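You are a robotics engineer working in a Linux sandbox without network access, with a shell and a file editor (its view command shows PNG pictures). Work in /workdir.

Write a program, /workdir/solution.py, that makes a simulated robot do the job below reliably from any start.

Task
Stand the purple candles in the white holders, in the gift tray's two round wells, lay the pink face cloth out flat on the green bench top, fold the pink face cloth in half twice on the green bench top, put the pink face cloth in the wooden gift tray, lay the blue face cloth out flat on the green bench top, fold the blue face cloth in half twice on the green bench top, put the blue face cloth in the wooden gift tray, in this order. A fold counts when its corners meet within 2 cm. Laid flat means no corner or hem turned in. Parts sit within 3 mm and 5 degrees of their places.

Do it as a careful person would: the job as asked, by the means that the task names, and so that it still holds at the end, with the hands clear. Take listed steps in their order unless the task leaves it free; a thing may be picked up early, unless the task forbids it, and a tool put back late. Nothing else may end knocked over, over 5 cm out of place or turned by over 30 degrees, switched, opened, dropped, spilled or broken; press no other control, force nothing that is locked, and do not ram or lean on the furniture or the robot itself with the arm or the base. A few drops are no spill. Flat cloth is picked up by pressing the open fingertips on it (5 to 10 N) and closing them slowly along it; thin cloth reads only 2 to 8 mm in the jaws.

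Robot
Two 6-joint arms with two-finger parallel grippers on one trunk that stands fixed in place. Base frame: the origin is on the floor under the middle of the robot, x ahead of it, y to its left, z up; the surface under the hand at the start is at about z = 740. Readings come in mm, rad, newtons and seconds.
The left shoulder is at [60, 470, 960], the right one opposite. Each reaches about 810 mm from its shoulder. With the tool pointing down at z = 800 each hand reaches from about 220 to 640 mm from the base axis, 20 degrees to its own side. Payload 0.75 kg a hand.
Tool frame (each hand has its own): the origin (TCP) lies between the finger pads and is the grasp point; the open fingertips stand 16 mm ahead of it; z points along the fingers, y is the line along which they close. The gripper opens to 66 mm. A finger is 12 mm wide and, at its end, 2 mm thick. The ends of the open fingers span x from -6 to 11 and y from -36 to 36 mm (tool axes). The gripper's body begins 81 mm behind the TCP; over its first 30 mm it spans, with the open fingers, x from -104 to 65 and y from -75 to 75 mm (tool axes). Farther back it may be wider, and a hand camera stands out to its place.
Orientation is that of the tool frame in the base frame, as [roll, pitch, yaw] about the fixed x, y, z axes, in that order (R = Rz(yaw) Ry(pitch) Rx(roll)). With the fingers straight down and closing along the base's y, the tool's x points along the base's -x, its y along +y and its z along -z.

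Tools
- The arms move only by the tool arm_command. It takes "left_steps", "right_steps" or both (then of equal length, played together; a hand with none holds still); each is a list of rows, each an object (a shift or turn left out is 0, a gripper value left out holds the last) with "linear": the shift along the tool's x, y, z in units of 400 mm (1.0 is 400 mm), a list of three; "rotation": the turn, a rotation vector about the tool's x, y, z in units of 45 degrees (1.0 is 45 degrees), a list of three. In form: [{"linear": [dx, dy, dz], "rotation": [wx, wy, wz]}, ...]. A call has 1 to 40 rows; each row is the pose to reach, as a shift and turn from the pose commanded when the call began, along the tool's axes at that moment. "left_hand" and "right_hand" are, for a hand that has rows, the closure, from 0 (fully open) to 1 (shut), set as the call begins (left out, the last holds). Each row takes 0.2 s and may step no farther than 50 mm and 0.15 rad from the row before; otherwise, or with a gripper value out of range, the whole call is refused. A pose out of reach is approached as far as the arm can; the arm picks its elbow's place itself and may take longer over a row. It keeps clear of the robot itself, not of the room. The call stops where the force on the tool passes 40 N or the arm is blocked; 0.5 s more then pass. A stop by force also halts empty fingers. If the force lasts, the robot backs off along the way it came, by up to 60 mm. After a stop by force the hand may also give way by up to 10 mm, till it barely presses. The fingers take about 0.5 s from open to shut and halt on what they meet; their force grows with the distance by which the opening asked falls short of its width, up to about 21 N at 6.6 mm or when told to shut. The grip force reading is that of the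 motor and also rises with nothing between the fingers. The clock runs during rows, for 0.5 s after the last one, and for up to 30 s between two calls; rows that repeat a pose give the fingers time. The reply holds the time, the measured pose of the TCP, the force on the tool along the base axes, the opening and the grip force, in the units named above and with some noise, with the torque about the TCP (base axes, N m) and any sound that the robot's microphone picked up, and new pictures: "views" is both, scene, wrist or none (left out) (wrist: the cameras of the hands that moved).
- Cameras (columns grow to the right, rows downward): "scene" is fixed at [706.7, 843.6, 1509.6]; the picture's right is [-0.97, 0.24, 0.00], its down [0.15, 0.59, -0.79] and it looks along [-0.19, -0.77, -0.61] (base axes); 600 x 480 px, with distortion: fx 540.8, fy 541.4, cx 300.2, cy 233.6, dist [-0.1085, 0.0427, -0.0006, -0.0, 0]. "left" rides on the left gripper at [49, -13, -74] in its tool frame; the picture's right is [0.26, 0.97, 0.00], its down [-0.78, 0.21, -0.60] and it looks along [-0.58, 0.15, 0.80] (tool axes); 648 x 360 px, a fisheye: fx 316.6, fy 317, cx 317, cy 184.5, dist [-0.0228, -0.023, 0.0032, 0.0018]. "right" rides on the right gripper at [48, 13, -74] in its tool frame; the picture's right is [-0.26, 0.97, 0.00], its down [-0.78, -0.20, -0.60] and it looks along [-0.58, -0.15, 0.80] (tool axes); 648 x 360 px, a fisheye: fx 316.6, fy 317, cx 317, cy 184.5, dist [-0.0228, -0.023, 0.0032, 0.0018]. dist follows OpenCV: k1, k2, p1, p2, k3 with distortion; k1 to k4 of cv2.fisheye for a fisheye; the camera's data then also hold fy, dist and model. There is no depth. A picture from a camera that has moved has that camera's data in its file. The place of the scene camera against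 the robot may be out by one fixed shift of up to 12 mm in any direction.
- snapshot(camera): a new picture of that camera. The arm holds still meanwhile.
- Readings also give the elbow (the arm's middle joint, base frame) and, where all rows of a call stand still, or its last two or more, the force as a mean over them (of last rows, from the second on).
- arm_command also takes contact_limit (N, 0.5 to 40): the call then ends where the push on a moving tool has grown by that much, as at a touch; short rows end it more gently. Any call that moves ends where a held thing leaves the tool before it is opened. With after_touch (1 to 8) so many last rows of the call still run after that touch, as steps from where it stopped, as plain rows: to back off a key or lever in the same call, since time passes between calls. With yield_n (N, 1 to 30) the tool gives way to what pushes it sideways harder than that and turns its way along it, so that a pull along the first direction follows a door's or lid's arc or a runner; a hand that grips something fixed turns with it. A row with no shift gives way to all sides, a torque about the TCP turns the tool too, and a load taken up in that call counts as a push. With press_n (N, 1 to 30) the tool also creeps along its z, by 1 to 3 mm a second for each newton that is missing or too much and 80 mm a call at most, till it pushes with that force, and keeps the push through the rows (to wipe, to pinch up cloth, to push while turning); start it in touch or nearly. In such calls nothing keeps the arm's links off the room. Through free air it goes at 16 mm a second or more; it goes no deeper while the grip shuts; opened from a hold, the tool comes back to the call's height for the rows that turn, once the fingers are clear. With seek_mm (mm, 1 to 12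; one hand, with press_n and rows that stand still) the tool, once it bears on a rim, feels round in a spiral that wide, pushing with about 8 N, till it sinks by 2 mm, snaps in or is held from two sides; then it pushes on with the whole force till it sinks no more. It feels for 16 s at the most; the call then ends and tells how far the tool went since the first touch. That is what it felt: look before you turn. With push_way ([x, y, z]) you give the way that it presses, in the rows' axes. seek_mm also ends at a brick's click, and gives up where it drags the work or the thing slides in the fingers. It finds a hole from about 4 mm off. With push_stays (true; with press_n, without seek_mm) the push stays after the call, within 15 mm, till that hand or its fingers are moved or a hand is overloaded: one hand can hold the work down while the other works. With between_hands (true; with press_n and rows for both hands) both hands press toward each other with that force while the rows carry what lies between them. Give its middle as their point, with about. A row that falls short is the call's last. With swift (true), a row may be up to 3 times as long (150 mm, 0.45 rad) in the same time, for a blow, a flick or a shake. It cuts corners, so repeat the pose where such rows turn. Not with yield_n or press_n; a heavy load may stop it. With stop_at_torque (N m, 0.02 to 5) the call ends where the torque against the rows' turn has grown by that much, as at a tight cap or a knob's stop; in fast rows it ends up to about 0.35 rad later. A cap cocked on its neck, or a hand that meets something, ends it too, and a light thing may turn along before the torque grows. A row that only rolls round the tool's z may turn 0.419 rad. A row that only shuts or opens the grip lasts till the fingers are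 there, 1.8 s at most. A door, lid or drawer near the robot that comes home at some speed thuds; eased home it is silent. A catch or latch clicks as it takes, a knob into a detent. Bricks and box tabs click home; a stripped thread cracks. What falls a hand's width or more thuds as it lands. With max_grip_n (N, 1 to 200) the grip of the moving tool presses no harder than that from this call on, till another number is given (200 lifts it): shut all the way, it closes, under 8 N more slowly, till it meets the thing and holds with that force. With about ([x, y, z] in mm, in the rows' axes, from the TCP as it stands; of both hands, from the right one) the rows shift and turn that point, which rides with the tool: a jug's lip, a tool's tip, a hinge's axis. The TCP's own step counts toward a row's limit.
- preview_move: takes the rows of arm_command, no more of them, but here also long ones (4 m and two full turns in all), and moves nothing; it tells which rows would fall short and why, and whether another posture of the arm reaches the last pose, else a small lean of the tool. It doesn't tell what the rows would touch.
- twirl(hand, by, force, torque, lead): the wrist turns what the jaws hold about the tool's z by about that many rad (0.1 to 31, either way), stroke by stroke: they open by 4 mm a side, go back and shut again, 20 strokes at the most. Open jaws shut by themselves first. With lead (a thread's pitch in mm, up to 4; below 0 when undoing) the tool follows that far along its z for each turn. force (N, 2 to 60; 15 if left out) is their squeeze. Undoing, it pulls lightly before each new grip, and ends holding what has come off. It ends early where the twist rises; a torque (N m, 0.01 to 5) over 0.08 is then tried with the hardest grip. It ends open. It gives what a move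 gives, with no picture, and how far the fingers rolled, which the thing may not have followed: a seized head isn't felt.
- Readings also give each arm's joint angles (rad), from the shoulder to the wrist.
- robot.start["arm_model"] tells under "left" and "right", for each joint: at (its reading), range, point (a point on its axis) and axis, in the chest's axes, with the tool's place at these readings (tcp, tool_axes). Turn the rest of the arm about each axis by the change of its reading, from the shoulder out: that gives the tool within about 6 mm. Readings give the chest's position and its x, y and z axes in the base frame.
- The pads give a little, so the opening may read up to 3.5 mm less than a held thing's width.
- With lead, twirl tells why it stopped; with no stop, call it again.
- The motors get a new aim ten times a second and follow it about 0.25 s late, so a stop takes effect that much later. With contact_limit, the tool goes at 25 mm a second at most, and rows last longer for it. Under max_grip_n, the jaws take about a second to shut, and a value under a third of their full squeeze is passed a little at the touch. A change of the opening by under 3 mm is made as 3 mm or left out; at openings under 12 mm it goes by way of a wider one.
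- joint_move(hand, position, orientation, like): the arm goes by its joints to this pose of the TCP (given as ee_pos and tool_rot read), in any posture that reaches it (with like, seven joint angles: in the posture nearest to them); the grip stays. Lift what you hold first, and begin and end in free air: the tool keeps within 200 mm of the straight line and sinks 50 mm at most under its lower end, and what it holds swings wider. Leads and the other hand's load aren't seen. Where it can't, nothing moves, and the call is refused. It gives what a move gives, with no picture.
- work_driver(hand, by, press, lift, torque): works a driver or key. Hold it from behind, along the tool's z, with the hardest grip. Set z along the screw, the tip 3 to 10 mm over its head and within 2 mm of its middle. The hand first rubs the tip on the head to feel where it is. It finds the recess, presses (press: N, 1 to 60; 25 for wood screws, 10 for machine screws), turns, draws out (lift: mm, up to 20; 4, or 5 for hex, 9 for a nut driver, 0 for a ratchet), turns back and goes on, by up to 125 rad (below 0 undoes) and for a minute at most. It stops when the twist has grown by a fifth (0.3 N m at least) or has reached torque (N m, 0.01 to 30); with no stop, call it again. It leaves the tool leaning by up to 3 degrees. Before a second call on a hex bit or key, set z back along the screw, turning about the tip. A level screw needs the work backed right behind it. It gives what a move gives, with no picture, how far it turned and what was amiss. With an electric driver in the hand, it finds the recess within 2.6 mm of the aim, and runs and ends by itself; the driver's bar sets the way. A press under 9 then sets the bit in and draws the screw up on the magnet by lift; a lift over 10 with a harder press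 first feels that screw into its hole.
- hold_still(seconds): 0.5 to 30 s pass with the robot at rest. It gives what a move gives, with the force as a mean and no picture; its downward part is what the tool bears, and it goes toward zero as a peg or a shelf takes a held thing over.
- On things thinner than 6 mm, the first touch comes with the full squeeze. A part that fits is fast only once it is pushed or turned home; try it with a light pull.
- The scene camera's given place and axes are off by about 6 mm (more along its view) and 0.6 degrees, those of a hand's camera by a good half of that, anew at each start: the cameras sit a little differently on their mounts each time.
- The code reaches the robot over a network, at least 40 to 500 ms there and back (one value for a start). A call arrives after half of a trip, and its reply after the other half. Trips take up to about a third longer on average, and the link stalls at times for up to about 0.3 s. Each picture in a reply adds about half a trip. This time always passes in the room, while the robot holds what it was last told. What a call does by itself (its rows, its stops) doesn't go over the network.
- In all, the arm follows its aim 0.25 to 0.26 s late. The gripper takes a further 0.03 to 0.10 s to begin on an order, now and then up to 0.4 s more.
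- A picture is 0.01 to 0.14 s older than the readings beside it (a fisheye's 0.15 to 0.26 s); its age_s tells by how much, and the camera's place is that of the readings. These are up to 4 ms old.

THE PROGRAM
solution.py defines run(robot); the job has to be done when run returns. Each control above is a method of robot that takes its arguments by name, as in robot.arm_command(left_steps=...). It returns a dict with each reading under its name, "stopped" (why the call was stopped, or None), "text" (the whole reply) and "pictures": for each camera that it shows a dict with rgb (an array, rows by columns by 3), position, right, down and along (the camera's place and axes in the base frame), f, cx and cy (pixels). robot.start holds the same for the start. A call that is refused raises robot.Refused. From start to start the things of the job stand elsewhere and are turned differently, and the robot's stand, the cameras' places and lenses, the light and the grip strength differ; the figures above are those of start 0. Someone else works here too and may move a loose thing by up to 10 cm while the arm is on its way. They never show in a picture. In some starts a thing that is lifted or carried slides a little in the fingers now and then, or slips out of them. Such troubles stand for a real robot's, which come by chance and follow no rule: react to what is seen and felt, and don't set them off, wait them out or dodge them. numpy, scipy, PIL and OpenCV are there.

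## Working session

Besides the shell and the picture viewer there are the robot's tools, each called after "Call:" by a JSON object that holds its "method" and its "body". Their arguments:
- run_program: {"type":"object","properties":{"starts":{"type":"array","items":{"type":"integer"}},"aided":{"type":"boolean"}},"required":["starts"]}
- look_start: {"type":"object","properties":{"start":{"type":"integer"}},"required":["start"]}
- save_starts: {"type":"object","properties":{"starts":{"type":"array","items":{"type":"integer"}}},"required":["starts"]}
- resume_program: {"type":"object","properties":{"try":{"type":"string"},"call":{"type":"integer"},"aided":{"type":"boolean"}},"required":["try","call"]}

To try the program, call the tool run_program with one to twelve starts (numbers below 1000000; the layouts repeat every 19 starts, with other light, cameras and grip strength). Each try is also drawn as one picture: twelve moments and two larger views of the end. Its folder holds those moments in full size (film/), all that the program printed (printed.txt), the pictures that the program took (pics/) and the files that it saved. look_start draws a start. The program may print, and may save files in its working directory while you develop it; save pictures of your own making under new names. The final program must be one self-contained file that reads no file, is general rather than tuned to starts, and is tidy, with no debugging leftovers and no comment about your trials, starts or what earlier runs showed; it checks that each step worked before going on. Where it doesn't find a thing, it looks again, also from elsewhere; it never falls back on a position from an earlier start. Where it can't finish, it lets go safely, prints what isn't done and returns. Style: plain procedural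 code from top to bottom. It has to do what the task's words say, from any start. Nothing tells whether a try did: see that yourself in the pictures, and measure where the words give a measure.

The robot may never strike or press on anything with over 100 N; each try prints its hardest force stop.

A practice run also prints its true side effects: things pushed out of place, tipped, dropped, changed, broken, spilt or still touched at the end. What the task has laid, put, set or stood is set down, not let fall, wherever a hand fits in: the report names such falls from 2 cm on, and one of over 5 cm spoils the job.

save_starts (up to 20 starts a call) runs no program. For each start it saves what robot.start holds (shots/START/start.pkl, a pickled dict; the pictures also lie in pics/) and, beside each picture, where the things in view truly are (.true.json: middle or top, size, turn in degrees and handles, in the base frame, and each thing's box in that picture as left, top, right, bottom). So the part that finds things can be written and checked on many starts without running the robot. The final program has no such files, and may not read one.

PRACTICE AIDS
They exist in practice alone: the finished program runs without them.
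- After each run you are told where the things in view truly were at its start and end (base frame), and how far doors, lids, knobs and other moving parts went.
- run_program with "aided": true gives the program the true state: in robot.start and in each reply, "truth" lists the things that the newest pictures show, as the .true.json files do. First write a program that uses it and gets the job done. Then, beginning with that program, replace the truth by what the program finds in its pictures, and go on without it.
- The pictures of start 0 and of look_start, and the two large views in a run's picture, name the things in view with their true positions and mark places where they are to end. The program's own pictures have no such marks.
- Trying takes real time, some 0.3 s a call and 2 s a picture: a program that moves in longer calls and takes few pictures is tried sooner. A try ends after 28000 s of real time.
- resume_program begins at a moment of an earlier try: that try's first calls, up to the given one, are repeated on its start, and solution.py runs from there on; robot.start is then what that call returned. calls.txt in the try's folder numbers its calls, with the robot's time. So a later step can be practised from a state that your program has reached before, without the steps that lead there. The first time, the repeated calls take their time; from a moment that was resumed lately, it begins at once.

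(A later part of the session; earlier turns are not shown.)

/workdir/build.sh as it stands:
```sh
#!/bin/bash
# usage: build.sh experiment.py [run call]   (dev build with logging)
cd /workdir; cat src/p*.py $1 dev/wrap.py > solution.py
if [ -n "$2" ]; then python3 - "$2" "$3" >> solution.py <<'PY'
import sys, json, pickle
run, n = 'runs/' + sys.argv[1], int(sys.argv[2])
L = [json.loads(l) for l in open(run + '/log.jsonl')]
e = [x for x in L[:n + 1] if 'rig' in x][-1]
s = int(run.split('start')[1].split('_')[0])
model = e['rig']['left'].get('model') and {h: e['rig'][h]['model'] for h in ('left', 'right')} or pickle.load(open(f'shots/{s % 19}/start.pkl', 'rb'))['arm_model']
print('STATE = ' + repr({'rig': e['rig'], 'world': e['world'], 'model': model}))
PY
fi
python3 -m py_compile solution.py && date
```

```bash
cd /workdir; cat src/p5_cloth.py
```

```text
# ---------------------------------------------------------------- taking hold of cloth

def hull_of(pose):
    return pose[:3] + HULL @ tool_axes(pose).T


def can_take(hand, pose):
    """Whether the hand reaches a pose, clear of its stand, the tray, the candles and what stands beside the bench."""
    points = hull_of(pose)
    local = to_tray(points)
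    least = np.select([points[:, 0] < STAND_FRONT + 16.0, length(local[:, None, :2] - WELLS).min(axis=1) < 50.0,
                       np.all(np.abs(local[:, :2]) < TRAY_HALF + 12.0, axis=1),
                       np.abs(points[:, 1] - world['bench'][:, 1].mean()) > np.ptp(world['bench'][:, 1]) / 2 + 45.0],
                      [135.0, 88.0, TRAY_HEIGHT + 8.0, 80.0], 15.0)
    return np.all(local[:, 2] > least) and abs(pose[3] - arm_bearing(hand, pose)) < 2.6 and in_reach(hand, pose)


def clears_arm(pose, other, other_pose):
    """Whether a hand in this pose keeps away from the other arm."""
    arm = rig[other]['shoulder'] + np.linspace(0.0, 0.85, 12)[:, None] * wrist_offset(other, other_pose)
    return length(hull_of(pose)[:, None, :2] - arm[:, :2]).min() > 110.0


def holding(hands):
    return all(0.4 < rig[hand]['width'] < 22.0 for hand in hands)


def carry(stations, **options):
    """Take cloth through stations, each a pose by hand; None if it slipped or the hands were held up."""
    reply = move({hand: [station[hand] for station in stations] for hand in stations[0]}, **options)
    arrived = all(length(rig[hand]['pose'][:3] - pose[:3]) < 45.0 for hand, pose in stations[-1].items())
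    if not (arrived and holding(stations[0])): dbg('CARRY FAILED', arrived, [rig[h]['width'] for h in stations[0]])
    return reply if arrived and holding(stations[0]) else None


def pressing(hands, force):
    way = np.mean([rig[hand]['sent_axes'].T @ -UP for hand in hands], axis=0)
    return {'press_n': force, 'push_way': way.tolist()}


def let_go_of_cloth(hands, opening=40.0):
    stay(hands, 2, grip=opening)
    move({hand: [raised(hand, 60.0)] for hand in hands})


def look_at_holds(name, holds, poses, look):
    """Bring the hands, turned as in poses, over their holds and correct these; gives the hands that see none."""
    back, past, search = look
    paths = {}
    for hand, pose in poses.items():
        aim = at_height(holds[hand]['place'] + past * heading(pose[3]), 0.0)
        view = backed(shifted(pose, aim - tip_of(pose)), back)
        view = reaching(hand, tip_of(view), view[3], view[4:])
        paths[hand] = [raised(hand, 130.0), shifted(view, UP * 25.0), view] if look == FAR_LOOK else [view]
    reply = move(paths, speed=200.0 if look == FAR_LOOK else 140.0, grip=30.0, rest=2, views='wrist')
    return [hand for hand in holds if not sight_hold(picture(hand, reply), name, holds[hand], search)]


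def pinch_ways(hand, hold, swings, wanted_lean):
    """The cost, the lean and the pose of each way in which a hand can pinch a hold across its first side."""
    (along, inward), ways = hold['sides'][0], []
    tip = at_height(hold['place'] + hold['inset'] * along + 8.0 * inward, 0.0)
    for swing, lean in itertools.product(swings, np.arange(-0.6, 0.86, 0.06)):
        pose = rolled_pose(hand, tip, bearing(along) + swing, lean, 0.08 * inward)
        if in_reach(hand, backed(pose, 100.0)) and can_take(hand, shifted(pose, UP * -4.0)):
            ways.append((abs(np.sin(swing)) + abs(lean - wanted_lean), lean, pose))
    return ways


def hand_extent(lean):
    """How far a hand stands out from its fingertips in the direction in which it faces."""
    return max(104.0 * np.cos(lean) - 100.0 * np.sin(lean), 50.0 - 216.0 * np.sin(lean))


def pinch_poses(holds):
    """The best poses for one hand or for both to pinch their holds, or None."""
    if len(holds) == 1:
        (hand, hold), = holds.items()
        ways = [way for choice in (hold, other_side(hold))
                for way in pinch_ways(hand, choice, (0.0, 0.5, -0.5, np.pi, np.pi + 0.5, np.pi - 0.5), 0.0)]
        return {hand: min(ways, key=lambda way: way[0])[2]} if ways else None
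    spacing = length(holds['left']['place'] - holds['right']['place']) - sum(hold['inset'] for hold in holds.values())
    ways = itertools.product(*(pinch_ways(hand, holds[hand], (0.0, 0.25, -0.25, 0.5, -0.5), 0.24) for hand in HANDS))
    for left, right in sorted(ways, key=lambda pair: pair[0][0] + pair[1][0]):
        if (hand_extent(left[1]) + hand_extent(right[1]) + 20.0 < spacing
                and clears_arm(left[2], 'right', right[2]) and clears_arm(right[2], 'left', left[2])):
            return {'left': left[2], 'right': right[2]}
    return None


def touch_down(poses, opening, force):
    """Press the open fingertips on the bench or the cloth; gives the height of each hand's lower fingertip."""
    hands = list(poses)
    move({hand: [raised(hand, 32.0)] + [shifted(pose, UP * height) for height in (28.0, 11.0, 0.0)]
          for hand, pose in poses.items()}, speed=[120.0, 140.0, 100.0, 40.0], grip=opening)
    stay(hands, 6, **pressing(hands, force))
    return {hand: tip_of(rig[hand]['pose'])[2] - abs(rig[hand]['axes'][2, 1]) * opening / 2 - TABLE for hand in hands}


def pinch(poses):
    """Pinch up cloth; gives the hands that come away empty."""
    hands = list(poses)
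    touch_down(poses, 40.0, 6.5)
    stay(hands, 4, grip=0.0, **pressing(hands, 6.5))
    for hand in hands: dbg('pinched', hand, poses[hand], 'z 0.0', tip_of(rig[hand]['pose']) - tip_of(poses[hand]), 'B', 'W', rig[hand]['width'])
    empty = [hand for hand in hands if not holding([hand])]
    if empty:
        let_go_of_cloth(hands)
    return empty


def take_holds(name, holds, doubts):
    """Close in on holds by the hands' cameras and pinch them; if that fails, note the places as doubtful."""
    places, poses = {hand: hold['place'] for hand, hold in holds.items()}, pinch_poses(holds)
    for look in (FAR_LOOK, NEAR_LOOK):
        unseen = look_at_holds(name, holds, poses, look)
        poses = pinch_poses(holds)
        if unseen or poses is None:
            dbg('NOT SIGHTED' if poses else 'NO POSES')
            doubts += [(places[hand], 0.3 if unseen or len(holds) == 1 else 0.55) for hand in unseen or holds]
            return False
    empty = pinch(poses)
    doubts += [(places[hand], 0.6) for hand in empty]
    return not empty


def scoop(hand, name, corner, layers, lean, force, steps):
    """Grip all layers of a folded cloth's side edge by a near corner; False if the fingers haven't got them all.

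    Each step tells how far the lower finger has slid under the edge, and how far inward and above it the upper one is.
    """
    inward, forward = corner['sides'][0]
    view = {hand: rolled_pose(hand, at_height(corner['place'], 0.0), bearing(forward), lean, 0.45 * inward)}
    if any(look_at_holds(name, {hand: corner}, view, look) for look in (FAR_LOOK, NEAR_LOOK)):
        return False
    edge = edge_hold(corner['place'] + corner['inset'] * forward, (forward, inward))

    def jaws(under, gap, rise):
        tip = at_height(edge['place'] + (under + gap / 2) * inward, rise / 2)
        return rolled_pose(hand, tip, bearing(forward), lean, np.arctan2(rise, gap) * inward), np.hypot(gap, rise)

    if look_at_holds(name, {hand: edge}, {hand: jaws(*steps[0])[0]}, NEAR_LOOK):
        return False
    first, widest = jaws(*steps[0])
    level = np.clip(touch_down({hand: first}, widest, force)[hand], -5.0, 5.0)
    for step in steps[1:]:
        pose, opening = jaws(*step)
        go(hand, shifted(pose, UP * level), speed=25.0, grip=opening, rest=1, **pressing([hand], force))
    stay([hand], 4, grip=0.0, **pressing([hand], force))
    dbg('scooped', hand, 'z %.1f depth %.1f' % (level, (tip_of(rig[hand]['pose'])[:2] - edge['place']) @ inward), 'W', rig[hand]['width'], 'lean %.2f' % lean)
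    if holding([hand]) and rig[hand]['width'] > 1.6 * layers:
        return True
    go(hand, shifted(first, UP * 8.0), speed=50.0, grip=widest)
    return False


# ---------------------------------------------------------------- laying a cloth out flat

def work_line():
    """The y of a flat cloth's middle: beside the tray, where the candles don't hide its edge from the scene camera."""
    candle = from_tray(np.r_[WELLS[1], PARTS['candle']['floor'] + PARTS['candle']['height']])
    ray = candle - world['eye']
    hidden = candle[1] + ray[1] * (TABLE - candle[2]) / ray[2]
    return max(world['tray'][1] + TRAY_HALF[1] + 36.0, hidden + 40.0, -168.0) + CLOTH / 2


def drag_out(hand):
    """Let the cloth hang from one hand and draw it out along the bench; gives the doubt about the place let go."""
    start, thin = max(world['tray'][1] + TRAY_HALF[1] + 55.0, -45.0), rig[hand]['width'] < THIN
    end = min(start + 355.0, world['bench'][1, 1] - 40.0) if hand == 'left' else start + 150.0
    lifted = [raised(hand, 190.0 if rig[hand]['pose'][1] > start - 100.0 else 340.0),
              reaching(hand, at_height([385.0, start + 60.0], 375.0), 0.0)]
    drawn = [reaching(hand, at_height([385.0, y], height), 0.0)
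             for y, height in ((start, 360.0), ((start + end) / 2, 185.0), (end, 10.0))]
    if carry([{hand: pose} for pose in lifted], speed=200.0):
        carry([{hand: pose} for pose in drawn], speed=170.0)
    let_go_of_cloth([hand], 50.0)
    return [(rig[hand]['pose'][:2], 0.65 if thin else 0.45)]


def facing_pair(middle, height, spacing):
    """Poses of both hands that hold a hem across the robot's front."""
    leans = np.arange(0.25 if height > 100.0 else 0.15, 1.5, 0.05)
    lean = next(lean for lean in leans if 2 * hand_extent(lean) + 20.0 < spacing)
    return {hand: reaching(hand, at_height(middle + [0.0, SIDE[hand] * spacing / 2], height),
                           -SIDE[hand] * np.pi / 2, np.array([0.0, -SIDE[hand] * lean])) for hand in HANDS}


def lay_down(holds):
    """Hang the cloth between both hands and lay it down toward the robot; gives the doubts about the places let go."""
    full, corners = CLOTH - 35.0, [SIDE[hand] for hand in HANDS if holds[hand]['inset'] > 0.0]
    gap, near = length(tip_of(rig['left']['pose']) - tip_of(rig['right']['pose'])), 304.0
    trust = {hand: 0.6 if rig[hand]['width'] < THIN else 0.35 for hand in HANDS}
    spacing = min(full, gap + (15.0 if len(corners) == 2 else 3.0))
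    across = work_line() + sum(corners) * (full - spacing) / 2
    across = next((y for y in across + np.arange(0.0, 150.0, 10.0)
                   if can_take('right', facing_pair(np.array([near, y]), 6.0, spacing)['right'])), across + 150.0)
    top = 280.0 if len(corners) == 2 else 340.0
    start, hung = {hand: raised(hand, 50.0) for hand in HANDS}, facing_pair(np.array([470.0, across]), top, spacing)
    stations = [start]
    for share in (0.25, 0.5, 0.75):
        poses = {hand: start[hand] + share * (hung[hand] - start[hand]) for hand in HANDS}
        line = tip_of(poses['left']) - tip_of(poses['right'])
        outward = unit(line) * (gap - length(line)) / 2
        stations.append({hand: shifted(poses[hand], SIDE[hand] * outward) for hand in HANDS})
    way = [facing_pair(np.array([x, across]), height, spacing)
           for x, height in ((610.0, top), (470.0, 160.0), (near + 37.0, 40.0), (near, 6.0))]
    if not (carry(stations + [hung], speed=170.0) and carry(way[:1], rest=1) and carry(way[1:], speed=150.0)):
        return free_hands()
    let_go_of_cloth(HANDS)
    return [(rig[hand]['pose'][:2], trust[hand]) for hand in HANDS]


def free_hands():
    """After a move that went wrong: lay down what still hangs from a hand, and open both."""
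    high = [hand for hand in HANDS if holding([hand]) and tip_of(rig[hand]['pose'])[2] > TABLE + 45.0]
    shut = [hand for hand in HANDS if rig[hand]['width'] < 22.0 and hand not in high[:1]]
    if shut:
        let_go_of_cloth(shut)
    if not high:
        return []
    park([hand for hand in HANDS if hand != high[0]])
    return drag_out(high[0])


def hem_holds(outline, corners):
    """Pairs of holds along a stretch of the outline that begins at a corner, each with its merit."""
    pairs = []
    for first, second in itertools.permutations(corners, 2):
        line = second['place'] - first['place']
        facing = min(first['sides'][0][0] @ unit(line), -second['sides'][1][0] @ unit(line))
        if 0.75 * CLOTH < length(line) < CLOTH + 18.0 and facing > 0.8:
            pairs.append((1.5 * first['merit'] * second['merit'] * facing, first, other_side(second)))
    for corner, way in itertools.product(corners, (1, -1)):
        run = straight_run(outline, corner['index'], way)
        span = min(length(run[-1] - corner['place']) - 18.0, CLOTH - 20.0)
        if span > 135.0:
            index = np.abs(length(run - corner['place']) - span).argmin()
            point = edge_hold(run[index], side_of(run[index - 20] - run[index], -way))
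            pairs.append((0.9 * corner['merit'] * span / CLOTH, corner if way == 1 else other_side(corner), point))
    return pairs


def spread_out(name, outline, both_hands, doubts):
    """One move toward a flat cloth: lay it down by a hem if both hands can take one, else draw it out by a corner."""
    corners = outline_corners(outline)
    for corner in corners:
        corner['merit'] *= np.prod([trust for place, trust in doubts if length(corner['place'] - place) < 38.0])
        corner['merit'] *= 1.0 if on_bench(corner['place'], -20.0) else 0.3
    hems = []
    for merit, *pair in hem_holds(outline, corners):
        for left, right in (pair, pair[::-1]):
            uncrossed = unit(left['place'] - right['place'])[1]
            if both_hands and merit > 0.33 and uncrossed > -0.35:
                hems.append((merit + 0.01 * uncrossed, {'left': left, 'right': right}))
    middle = outline.mean(axis=0)
    toward_camera = unit(world['eye'][:2] - middle)
    corners.sort(key=lambda corner: -corner['merit'] * (1.0 + 0.3 * unit(corner['place'] - middle) @ toward_camera))
    edges = [outline_hold(outline, index) for index in range(0, len(outline), 15)]
    options = [holds for _, holds in sorted(hems, key=lambda hem: -hem[0])]
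    options += [{hand: hold} for choice in (corners, edges) for hand in HANDS for hold in choice]
    for holds in options:
        if pinch_poses(holds):
            dbg('PLAN', 0, {h: (x['place'], x['inset']) for h, x in holds.items()})
            if take_holds(name, holds, doubts):
                doubts[:] = lay_down(holds) if len(holds) == 2 else drag_out(*holds)
            return len(holds)
    raise GiveUp('the %s face cloth is out of reach' % name)


def make_room(name, pic, doubts):
    """Draw a cloth that waits its turn out of the place where the other one is spread; False if there is no need."""
    outline = cloth_outline(pic, name)
    if outline is None:
        return False
    inside = np.minimum(575.0 - outline[:, 0], work_line() + CLOTH / 2 + 30.0 - outline[:, 1])
    index = (inside - sum(100.0 * (length(outline - place) < 30.0) for place, _ in doubts)).argmax()
    holds = {'left': outline_hold(outline, index)}
    if inside.max() < 0.0 or not pinch_poses(holds):
        return False
    dbg('MAKE ROOM', outline[index], inside[index])
    if take_holds(name, holds, doubts):
        aside = [640.0, world['bench'][1, 1] - 90.0]
        way = [raised('left', 120.0)] + [reaching('left', at_height(aside, height), 0.0) for height in (120.0, 35.0)]
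        carry([{'left': pose} for pose in way])
        let_go_of_cloth(['left'])
    return True


# ---------------------------------------------------------------- folding and packing

def look_down_on(name, corners, layers, foot=0.0):
    """Look from right above at near corners of a folded cloth; gives the corners of the layers that show at each."""
    paths = {}
    for hand, corner in corners.items():
        yaw = bearing(corner['sides'][0][1]) - 0.9 * SIDE[hand]
        tip = at_height(corner['place'] + turned([10.0, 13.0 * SIDE[hand]], yaw), 100.0)
        paths[hand] = [raised(hand, 100.0), reaching(hand, tip, yaw, -0.12 * heading(yaw))]
    reply = move(paths, speed=170.0, grip=OPEN, rest=2, views='wrist')
    return {hand: layer_corners(picture(hand, reply), name, corner, layers, foot) for hand, corner in corners.items()}


def lowest_corner(points):
    """Of the corners that two layers show, that of the lower one."""
    return points[length(points - points[0]).argmax()]


def corners_meet(points, when):
    """Whether corners lie as close as a fold needs them; the layers' thickness makes them look a little wider apart."""
    apart = length(points[:, None] - points).max()
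    dbg('MEET', apart, MEET + world['leeway'])
    if apart >= MEET + world['leeway']:
        print('Corners look %.0f mm apart %s; doing it over.' % (apart, when))
    return apart < MEET + world['leeway']


def correction(hand):
    """What to add to a hand's aim (forward, left), by how its first folds so far came to lie."""
    return -sum(world['misses'][hand], np.zeros(2)) / (len(world['misses'][hand]) + 2.5)


def note_miss(hand, miss):
    dbg('MISS', hand, miss, 'with', correction(hand))
    if length(miss) < 35.0:
        world['misses'][hand].append(np.clip(miss, -14.0, 14.0) - correction(hand))


def far_corners(shape):
    return {hand: corner_of(shape, 1, SIDE[hand], 17.0) for hand in HANDS}


def fold_once(name, shape):
    """Bring the far corners onto the near ones with both hands; False unless they are then seen to meet.

    Drawing the cloth taut first tells how much of it went into the fingers. The upper half is laid a little slack,
    as it becomes the inner one in the second fold, which takes up less cloth.
    """
    holds, (forward, left) = far_corners(shape), shape['axes']
    if not take_holds(name, holds, []):
        return False
    tell(name, 'pinched')
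    goals = {hand: corner_of(shape, -1, SIDE[hand], hold['inset']) for hand, hold in holds.items()}
    creep = CREEP @ np.array([shape['middle'][1] + 10.0, bearing(forward)])
    extra = {hand: correction(hand) + [4.0 * np.clip(rig[hand]['width'], 2.0, 4.5) - 17.4 - 1.5 * SIDE[hand], creep]
             for hand in HANDS}
    taut = {hand: reaching(hand, at_height(tip_of(rig[hand]['pose'])[:2] + 18.0 * forward, 9.0), rig[hand]['pose'][3],
                           rig[hand]['pose'][4:]) for hand in HANDS}
    if carry([taut], speed=60.0) is None:
        return False
    starts = {hand: rig[hand]['pose'] for hand in HANDS}
    tell(name, 'taut')
    for hand, goal in goals.items():
        goal['place'] += holds[hand]['place'] - far_corners(shape)[hand]['place'] + 38.0 * forward

    def station(share, height, twist=0.0, slack=0.0):
        poses = {}
        for hand, goal in goals.items():
            start, tip, along = starts[hand], tip_of(starts[hand])[:2], goal['sides'][0][0]
            gathered = np.clip(CLOTH - (tip - goal['place']) @ forward, 8.0, 42.0)
            end = (goal['place'] + goal['inset'] * along + gathered * forward + extra[hand] @ shape['axes']
                   + slack * (26.5 * along - 4.0 * left))
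            yaw = start[3] + min(1.0, 2 * share) * wrap(bearing(along) - start[3])
            poses[hand] = reaching(hand, at_height(tip * (1 - share) + end * share, height), yaw - SIDE[hand] * twist,
                                   start[4:] * (1 - share) + 0.28 * heading(yaw) * share)
        return poses

    arc = [(0.06, 38.0), (0.25, 82.0), (0.5, 98.0, 0.1), (0.7, 86.0, 0.25), (0.83, 62.0, 0.35)]
    reply = carry([station(*step) for step in arc], speed=120.0, rest=2, views='wrist')
    if reply is None:
        return False
    expected = [goal['place'] for goal in goals.values()]
    for hand, goal in goals.items():
        sight_hold(picture(hand, reply), name, goal, 26, 0.2, 0.7)
    lag = np.subtract(expected, [goal['place'] for goal in goals.values()]).mean(axis=0) @ forward
    for hand in HANDS:
        extra[hand][0] -= np.clip(lag - 1.0, -6.0, 6.0)   # corners that lag behind were not drawn quite taut
    tell(name, 'arc'); dbg('goals', [g['place'] for g in goals.values()], 'gathered', [round(CLOTH - (tip_of(starts[h])[:2] - g['place']) @ forward) for h, g in goals.items()])
    if carry([station(0.96, 28.0, 0.0, 1.0), station(1.0, 13.0, 0.0, 1.0)], speed=60.0, rest=1) is None:
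        return False
    tell(name, 'down')
    let_go_of_cloth(HANDS, 30.0)
    seen = look_down_on(name, goals, 2)
    tell(name, 'look1')
    for hand, points in seen.items():
        note_miss(hand, shape['axes'] @ (points[0] - lowest_corner(points)) - OFFSETS[hand])
    return all([corners_meet(points, 'after one fold') for points in seen.values()])


def fold_again(name, shape):
    """Draw the strip to the left and turn its left half over like a page; False unless all corners are seen to meet."""
    hand, lean, held = 'left', 0.15, corner_of(shape, -1, 1, 38.0)
    if not scoop(hand, name, held, 2, lean, 5.5, [(-9.0, 45.0, 6.5)]):
        return False
    tip, span, inset = tip_of(rig[hand]['pose'])[:2], CLOTH - 33.0, held['inset']

    def page(place, height, roll, axis, twist=0.0):
        yaw = bearing(axis) - np.pi / 2 - twist
        return {hand: rolled_pose(hand, at_height(place, height), yaw, lean - 0.5 * twist, roll * axis)}

    x, axis = max(tip[0], 350.0), heading(np.pi / 2 - 0.07)
    nearest = next((y for y in range(0, 200, 5) if in_reach(hand, page([x, y], 25.0, 0.5, axis)[hand])), 200.0)
    start = np.array([x, max(nearest + span - 15.0, world['tray'][1] + 215.0 + span, tip[1] + 25.0)])
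    if not carry([{hand: shifted(rig[hand]['pose'], UP * 14.0)}, page(start, 20.0, -0.45, axis)], speed=120.0, rest=1):
        return False
    start = tip_of(rig[hand]['pose'])[:2]

    def tail_at(place):
        along = turned(unit(start - place), np.arcsin(min(1.0, inset / length(start - place))))
        forward = turned(along, -np.pi / 2)
        return {'place': place, 'sides': [(along, forward), (forward, along)], 'inset': inset}

    watched = tail_at(start - span * axis - (inset + 19.0) * turned(axis, -np.pi / 2))
    dbg('tail', watched['place'], 'W', rig[hand]['width'], 'tip', tip_of(rig[hand]['pose']))
    lower = look_down_on(name, {'right': watched}, 2)['right']
    tell(name, 'before'); dbg('lower', lower[0], lowest_corner(lower))
    park(['right'])
    watched, corner = tail_at(watched['place']), tail_at(watched['place'])
    along, forward = corner['sides'][0]

    def station(share, height, roll, twist=0.0, back=0.0):
        end = corner['place'] + (inset + 4.5) * forward + 38.5 * along
        return page(start + share * (end - start) - back * forward, height, roll, along, twist)

    arc = [(0.06, 42.0, -0.3), (0.25, 78.0, -0.1), (0.5, 92.0, 0.2, 0.1, 9.0), (0.66, 84.0, 0.35, 0.2, 17.0),
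           (0.8, 66.0, 0.4, 0.3, 24.0)]
    reply = carry([station(*step) for step in arc], speed=120.0, rest=2, views='wrist')
    if reply is None:
        return False
    sight_hold(picture(hand, reply), name, corner, 18, 0.2, 0.55)
    tell(name, 'arc2')
    if carry([station(0.94, 46.0, 0.45, 0.0, 4.0), station(1.0, 36.0, 0.45)], speed=60.0, rest=1) is None:
        return False
    dbg('fold 2 at', tip_of(rig[hand]['pose']), 'W', rig[hand]['width'], 'edge', corner['place'])
    stay([hand], 2, grip=58.0)
    go(hand, station(1.08, 60.0, 0.4)[hand], station(1.1, 90.0, 0.3)[hand], speed=80.0)
    park([hand])
    upper = look_down_on(name, {'right': watched}, 4)['right']
    tell(name, 'look2'); dbg('upper', upper[0], lowest_corner(upper))
    pushed_in = lowest_corner(lower) + PUSHED_IN @ np.array([forward, along])
    return corners_meet(np.vstack([lower, upper, pushed_in]), 'after two folds')


def put_in_tray(name, shape):
    """Carry the folded cloth by its open edge and lay it in the tray; False if it didn't get there."""
    find_tray(picture('scene'))
    hand, corner, (forward, inward) = 'right', corner_of(shape, -1, -1, 42.0), shape['axes']
    rise = [(8.0, 22.0, 0.75), (32.0, 68.0, 0.7), (62.0, 117.0, 0.7), (62.0, 165.0, 0.7)]
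    way = [(48.0, 165.0, 0.7), (43.0, 117.0, 0.7), (3.0, 72.0, 0.56), (-28.0, 38.0, 0.42), (-42.0, 22.0, 0.42)]
    yaw = world['tray'][2]

    def lifted(inside, height, roll, lean):
        tip = at_height(corner['place'] + corner['inset'] * forward + inside * inward, height)
        return rolled_pose(hand, tip, bearing(forward), lean, roll * inward)

    def station(across, height, roll, lean):
        tip = from_tray([SPOTS[name] + 8.0 - shape['sides'][0] / 2 + corner['inset'], across, height])
        return rolled_pose(hand, tip, yaw, lean, roll * heading(yaw + np.pi / 2))

    def reaches(lean):
        poses = [lifted(45.0 + inside, height, roll, lean) for inside, height, roll in [(-15.0, 10.0, 0.37)] + rise]
        return all(in_reach(hand, pose) for pose in poses + [station(*step, lean) for step in way])

    lean = next(filter(reaches, np.arange(-0.2, 0.7, 0.05)), 0.7)
    if not scoop(hand, name, corner, 4, lean, 6.0, [(-9.0, 49.0, 24.0), (12.0, 28.0, 23.0), (25.0, 15.0, 16.0)]):
        return False
    tell(name, 'scooped')
    depth = (tip_of(rig[hand]['pose'])[:2] - corner['place']) @ inward
    up = [{hand: lifted(depth + inside, height, roll, lean)} for inside, height, roll in rise]
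    down = [{hand: station(*step, lean)} for step in way]
    if not (carry(up[:2], speed=80.0, rest=2) and carry(up[2:] + down[:1], speed=120.0, rest=2)
            and carry(down[1:], speed=80.0, rest=1)):
        return False
    stay([hand], 2, grip=34.0)
    go(hand, station(-58.0, 50.0, 0.37, lean), station(-72.0, 100.0, 0.4, lean), speed=80.0)
    return True


def take_out(shape):
    """Pinch a cloth in the tray by its uppermost corner and draw it out on the bench again."""
    tip = at_height(corner_of(shape, -1, -1, 0.0)['place'] + [30.0, 42.0] @ shape['axes'], 18.0)
    go('right', raised('right', 110.0), reaching('right', tip + UP * 90.0, world['tray'][2]))
    touch_down({'right': reaching('right', tip, world['tray'][2])}, 62.0, 7.0)
    stay(['right'], 7, grip=0.0, max_grip_n=7.0, **pressing(['right'], 7.0))
    stay(['right'], 2, grip=0.0, max_grip_n=200.0)
    dbg('take out', 'W', rig['right']['width'])
    return drag_out('right') if holding(['right']) else free_hands()
```

```bash
cd /workdir; cat src/p0_head.py src/p6_job.py; cat dev/mock.py; cat dev/t84.py
```

```text
"""Pack the gift tray: stand the candles in their holders in the wells, then flatten, fold and pack both face cloths.

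Lengths are in mm and angles in rad. A pose is [x, y, z, yaw, lean_x, lean_y]: the TCP, the turn about the vertical
(0: the fingers close along y and the camera looks along x) and the lean of the fingers away from straight down.
"""
import itertools

import cv2
import numpy as np
from scipy.ndimage import binary_fill_holes, maximum_filter1d
from scipy.optimize import least_squares
from scipy.spatial.transform import Rotation

HANDS = ('left', 'right')
SIDE = {'left': 1.0, 'right': -1.0}
TABLE = 740.0
UP = np.array([0.0, 0.0, 1.0])
FINGERTIP = np.array([3.0, 0.0, 16.0])   # middle between the fingertips, tool frame
OPEN = 66.0
WRIST_TO_TCP = 200.0
ARM, REACH = 605.0, 585.0                # shoulder to wrist: stretched out, and with a reserve
LOWEST_UPPER_ARM = 0.19
STAND_FRONT = 170.0
# How far each joint's aim must lead it against friction.
PLAY = np.array([3.3, 11.5, 0.0, 8.0, 3.0, 3.5, 3.0]) / 1000
# How far the joints' readings and the shoulder's place may be off, and the posture in which this matters least.
ARM_DOUBT = np.array([0.016, 0.008, 0.001, 0.01, 0.05, 0.03, 0.05, 5.0, 3.0, 1.5])
FOLDED_ARM = np.array([0.3, 0.25, 0.0, 1.9, 0.0, 1.0, 0.0])
# The outermost points of a hand, tool frame.
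HULL = np.array([[x, y * sign, z] for sign in (-1, 1) for x, y, z in
                 [(0, 45, -24), (0, 68, -55), (0, 75, -85), (85, 25, -85), (80, 25, -115), (-104, 25, -90),
                  (35, 35, -200), (-35, 35, -200)]], float)

BENCH_HALF = np.array([350.0, 425.0])
TRAY_HALF = np.array([200.0, 90.0])      # tray frame: x from the wells' end to the far end, z from the bench top
TRAY_WALL, TRAY_HEIGHT, TRAY_FLOOR = 7.0, 34.0, 5.0
BLOCK_END, BLOCK_HEIGHT = -130.0, 24.0
WELLS, WELL_RADIUS = np.array([[-165.2, -41.6], [-165.2, 41.6]]), 25.3
HOLDER_BORE = 20.3
# A part is gripped so far below its top; rim and floor are the heights of the hollow that it goes into.
PARTS = {'holder': {'radius': 24.3, 'height': 48.0, 'grip': 25.0, 'rim': 24.0, 'floor': 5.0},
         'candle': {'radius': 19.3, 'height': 62.0, 'grip': 21.0, 'rim': 53.0, 'floor': 10.0}}

CLOTH, LAYER = 257.0, 5.5                # a face cloth's side and thickness
THIN = 3.6                               # a single layer reads less than this in the jaws
SPOTS = {'pink': 106.0, 'blue': -40.0}   # where along the tray each cloth is to lie
MEET = 20.0                              # how close a fold's corners must lie
MOVES = 120                              # the most moves spent on one cloth
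# Looks at a hold: the distance back, the distance past the place, how far to search.
FAR_LOOK, NEAR_LOOK = (115.0, 0.0, 40), (45.0, 15.0, 16)
# Where a first fold's upper corners are to lie, from the lower ones (forward, left).
OFFSETS = {'left': (-2.0, -12.5), 'right': (2.5, 9.0)}
# How far an upper half creeps to the right as it is laid, for each mm of the cloth's y and each rad of its yaw.
CREEP = (0.047, 34.0)
# How far a finger that slides under a folded cloth takes the lowest corner along (forward, left).
PUSHED_IN = (7.0, 4.5)
# The sides, their tolerance and the largest misfit of a cloth: flat, folded once, folded twice and in the tray.
SHAPES = [((CLOTH, CLOTH), 16.0, 12.5), ((131.5, 261.0), 16.0, 19.0),
          ((136.0, 142.0), 16.0, 22.0), ((129.0, 135.0), 17.0, 24.0)]

BENCH_GREEN = np.array([-0.21, 0.0, -0.21])   # logarithms of its red, green and blue, against its green
HUES = {'pink': (-14, 30, 0.10), 'purple': (38, 85, 0.20), 'blue': (105, 165, 0.16),   # from, to, least chroma
        'green': (180, 255, 0.13), 'wood': (-85, -38, 0.12)}

rig = {}      # the robot and, for each hand, its readings and its calibration
world = {}    # what has been found on the bench


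class GiveUp(Exception):
    """A step could not be finished."""




# ---------------------------------------------------------------- the job

def has_shape(shape, folds):
    """Whether an outline is that of a cloth that lies flat (0 folds) or is folded once or twice."""
    sides, tolerance, misfit = SHAPES[folds]
    return np.abs(shape['sides'] - sides).max() < tolerance and shape['misfit'] < misfit + 1.5 * world['leeway']


def ready_to_fold(shape):
    """Whether a cloth lies flat and square to the robot, with both far corners in reach."""
    return has_shape(shape, 0) and shape['axes'][0, 0] > 0.96 and pinch_poses(far_corners(shape)) is not None


def find_cloth(name):
    """A picture that shows the cloth, and its outline there."""
    for pic in pictures_of_bench():
        outline = cloth_outline(pic, name)
        if outline is not None:
            return pic, outline
    raise GiveUp('the %s face cloth is nowhere to be seen' % name)


def shape_in_tray(name, pic):
    """The rectangle of a cloth that has its middle in the tray, else None."""
    outline = cloth_outline(pic, name, 18.0)
    if outline is None or np.any(np.abs(to_tray(at_height(outline.mean(axis=0), 0.0))[:2]) > TRAY_HALF):
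        return None
    beyond = (np.abs(to_tray(at_height(outline, 0.0))[:, :2]) - TRAY_HALF).max()
    return {**rectangle(outline, heading(world['tray'][2])), 'beyond': beyond}


def lies_packed(name, shape):
    """Whether a cloth lies within the tray's walls, still neatly folded."""
    dbg('in tray', shape['sides'], 'misfit %.0f beyond %.0f' % (shape['misfit'], shape['beyond']), to_tray(at_height(shape['middle'], 0.0))[:2] - [SPOTS[name], 0.0])
    if not (has_shape(shape, 3) and shape['beyond'] < 5.0 + 2.0 * world['leeway']):
        return False
    points = look_down_on(name, {'right': corner_of(shape, -1, -1, 20.0)}, 4, TRAY_FLOOR)['right']
    tell(name, 'look3')
    return corners_meet(points, 'in the tray')


def pack_cloth(name, waiting):
    """Lay a cloth out flat, fold it twice and put it in the tray; what doesn't come out well is done over."""
    folds, fumbles, doubts, widest, stale, shoves = 0, 0, [], 0.0, 0, 0
    for moves in range(MOVES):
        world['leeway'] = np.interp(moves, [30, 85], [0.0, 3.5])
        doubts += free_hands()
        pic, outline = find_cloth(name)
        tell(name, 'folds %d' % folds)
        if waiting and folds == 0 and shoves < 4 and make_room(waiting, pic, doubts):
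            shoves += 1
            continue
        shape = shape_in_tray(name, pic)
        if shape is not None:
            if folds == 3 and lies_packed(name, shape):
                return
            folds, doubts = 0, take_out(shape)
            continue
        shape = rectangle(outline)
        dbg('SHAPE', folds, shape['sides'], 'misfit %.0f area %.2f' % (shape['misfit'], area(outline) / CLOTH ** 2), shape['middle'], has_shape(shape, folds))
        if folds == 3 or fumbles == 3 or not has_shape(shape, folds):
            folds = 0
        if folds == 0 and (fumbles == 3 or not ready_to_fold(shape)):
            fumbles, stale, widest = 0, 0 if area(outline) > 1.03 * widest else stale + 1, max(widest, area(outline))
            if spread_out(name, outline, stale < 2, doubts) == 1:
                stale, widest = 0, 0.0
            continue
        if folds == 0: dbg('VARIANTS', {'slack': 25})
        if folds == 2: dbg('SCOOPV', {'s3': 'D', 'grip3': 200, 'down': 0.9, 'up': 0.65})
        done = (fold_once, fold_again, put_in_tray)[folds](name, shape)
        folds, fumbles = (folds + 1, 0) if done else (folds, fumbles + 1)
        doubts, widest, stale = [], 0.0, 0
    raise GiveUp('the %s face cloth does not come out neatly' % name)


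def look_over_tray():
    """With the hands clear, make sure that the candles and both cloths are in the tray."""
    pic = picture('scene', park(views='scene'))
    find_tray(pic)
    for well in WELLS:
        place = from_tray(np.r_[well, 0.0])[:2]
        points = grid(place - 36.0, place + 37.0, 2.0)
        scores = part_scores(pic, 'candle', points, 2.0, PARTS['candle']['floor'] + 40.0, 22.0)
        dbg('candle score', scores[14:23, 14:23].max())
        if scores[14:23, 14:23].max() < 0.4:
            raise GiveUp('a candle does not show in its well')
    for name in SPOTS:
        if shape_in_tray(name, pic) is None:
            raise GiveUp('the %s face cloth does not show in the tray' % name)


def let_go_safely():
    """Set down what the hands hold and take them out of the way."""
    for hand in HANDS:
        if any(holds(hand, kind) for kind in PARTS):
            pose = rig[hand]['pose']
            go(hand, shifted(pose, UP * (TABLE + 10.0 - tip_of(pose)[2])), speed=25.0, contact_limit=7.0)
            let_go_of_part(hand)
    free_hands()
    park()


def run(robot):
    to_do = ['standing the candles in their holders in the wells',
             'flattening, folding and packing the pink face cloth',
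             'flattening, folding and packing the blue face cloth',
             'the last look at the packed tray']
    set_up(robot)
    try:
        survey()
        stand_candles()
        dbg('CANDLES DONE')
        print('Done: %s.' % to_do.pop(0))
        pack_cloth('pink', 'blue')
        dbg('PACKED pink')
        print('Done: %s.' % to_do.pop(0))
        pack_cloth('blue', None)
        dbg('PACKED blue')
        print('Done: %s.' % to_do.pop(0))
        look_over_tray()
        tell('pink', 'final'); tell('blue', 'final')
        print('The gift tray is packed.')
    except (GiveUp, robot.Refused) as problem:
        dbg('GAVE UP', problem)
        print('Stopped: %s. Not done: %s.' % (problem, '; '.join(to_do)))
        let_go_safely()
"""dry run of cloth moves on an ideal robot without vision"""
import sys, json, numpy as np
NS={}; src=open('/workdir/solution.py').read().split('# ======== development only')[0]; exec(compile(src,'sol','exec'),NS)
from scipy.spatial.transform import Rotation
from off import start_of, load
import traceback as _tb
NS.update(dbg=lambda *a:print('    ',a[-1]) if a[0]=='scooped' else None,tell=lambda *a:None,_CLK=[0],_tb=_tb)
class Bot:
    def __init__(s,start): s.start=start; s.r={k:v for k,v in start.items() if k!='pictures'}; s.t=0; s.Refused=Exception
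    def hold_still(s,seconds): return s.r
    def arm_command(s,**k):
        s.r=dict(s.r,stopped=None)
        for h in ('left','right'):
            if h+'_steps' in k:
                rows=k[h+'_steps']; assert 1<=len(rows)<=40
                a=np.array([[0]*6]+[r['linear']+r['rotation'] for r in rows]); d=np.diff(a,axis=0)
                assert np.linalg.norm(d[:,:3],axis=1).max()*400<50,'step'; 
                q=Rotation.from_rotvec(a[:,3:]*np.pi/4); assert (q[:-1].inv()*q[1:]).magnitude().max()<0.15,'turn'
                R=NS['rig'][h]['sent_axes']; s.r[h+'_ee_pos']=np.array(s.r[h+'_ee_pos'])+R@a[-1,:3]*400
                s.r[h+'_tool_rot']=(Rotation.from_matrix(R)*q[-1]*Rotation.from_matrix(R).inv()*Rotation.from_euler('xyz',s.r[h+'_tool_rot'])).as_euler('xyz')
                if h+'_hand' in k: s.r[h+'_width']=max(8.0,66*(1-k[h+'_hand']))
                n=len(rows)
        s.t+=0.2*n+0.8
        return s.r
def setup(run='029_start1',n=111):
    e=load('/workdir/runs/'+run)[n]; bot=Bot(start_of(int(run.split('start')[1]))); NS['set_up'](bot)
    NS['world'].update(tray=np.array(e['world']['tray']),bench=np.array(e['world']['bench']),filled=['candle']*2,eye=np.array([700,800,1500.]))
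    NS['picture']=lambda *a:{}; NS['sight_hold']=lambda *a,**k:True; NS['PLAY']=NS['PLAY']*0
    old=NS['move']
    def move(paths,*a,**k):
        for h,ps in paths.items():
            for p in ps:
                w=NS['wrist_offset'](h,p)
                if np.linalg.norm(w)>600: print('   far',h,p.round(2),np.linalg.norm(w).round(),_tb.extract_stack()[-3].name,_tb.extract_stack()[-4].name)
        return old(paths,*a,**k)
    NS['move']=move
    return bot
sh=lambda m,s:{'middle':np.array(m,float),'axes':np.eye(2),'sides':np.array(s,float),'misfit':5}
if __name__=='__main__':
    for run,n in (('029_start1',111),('029_start8',156)):
        bot=setup(run,n); g=NS; g['world']['leeway']=0.0; g['find_tray']=lambda p:True
        g['layer_corners']=lambda pic,name,c,l,f: np.array([c['place'],c['place']+[2,3]])
        for eye in ([700,800,1500.],[700,-900,1450.]):
            g['world']['eye']=np.array(eye); y=g['work_line'](); t=bot.t; g['park']()
            r=[g['fold_once']('pink',sh([411,y],[257,257]))]; g['park'](); t1=bot.t
            r+=[g['fold_again']('pink',sh([385,y],[129,265]))]; p=g['tip_of'](g['rig']['right']['pose']).round(); g['park'](); t2=bot.t
            r+=[g['put_in_tray']('pink',sh([385,p[1]+70],[132,132]))]; g['park'](); m=g['from_tray']([106,0,0])[:2]; r+=[g['lies_packed']('pink',dict(sh(m,[132,132]),beyond=0))]; g['park'](); t3=bot.t; g['take_out'](sh(m,[132,132]))
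            print(round(y),r,p[:2],round(t1-t),round(t2-t1),round(t3-t2))
        t=bot.t
        for pic in g['pictures_of_bench'](): print(round(bot.t-t),end=' ')
        g['let_go_safely']()
from off import *
import sys
def arr(v):
    if isinstance(v, dict): return {k: (x if k == 'model' else arr(x)) for k, x in v.items()}
    if isinstance(v, list):
        try: return np.array(v, float) if v and v[0] is not None and not isinstance(v[0], str) else v
        except Exception: return v
    return v
def state(run,L,n):
    e=L[n]; rig.clear(); world.clear(); rig.update(arr(e['rig'])); world.update(arr(e['world']))
    rig['cast']={k:np.array(v,np.float32) for k,v in rig['cast'].items()}
    return reply_of(run,L,n)
if __name__=='__main__':
    ims=[]
    for tag in sys.argv[1:]:
        r,n=tag.split(':'); run='/workdir/runs/'+r; L=load(run); n=int(n)
        pic=picture('scene',state(run,L,n)); k=4
        im=draw(pic,tray_edges(pic)[:,0],(0,0,255),k=k); before=world['tray'].copy()
        VERBOSE[0]=True; find_tray(pic); print(before,world['tray'])
        im=draw(pic,tray_edges(pic)[:,0],(255,0,0),im,k=k)
        c=project(pic,from_tray([0,0,15.]))*k; x,y=int(max(0,c[0]-390)),int(max(0,c[1]-220)); ims.append(im[y:y+440,x:x+780])
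    tile(ims,2)
```

```bash
cd /workdir; ./build.sh /dev/null; cd dev; time timeout 550 python3 mock.py 2>&1 | tail -60
```

```text
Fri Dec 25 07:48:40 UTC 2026
     lean 0.15
     lean -0.05
-34 [True, np.True_, True, np.True_] [302.  37.] 30 43 43
     lean 0.15
     lean -0.05
-2 [True, np.True_, True, np.True_] [302.  37.] 31 43 43
4 9 15 20 26 26      lean 0.15
     lean -0.05
61 [True, np.True_, True, np.True_] [302.  37.] 30 42 42
     lean 0.15
     lean -0.05
101 [True, np.True_, True, np.True_] [302.  37.] 31 42 42
4 9 15 20 26 26 
real	0m2.681s
user	0m2.664s
sys	0m0.094s
```

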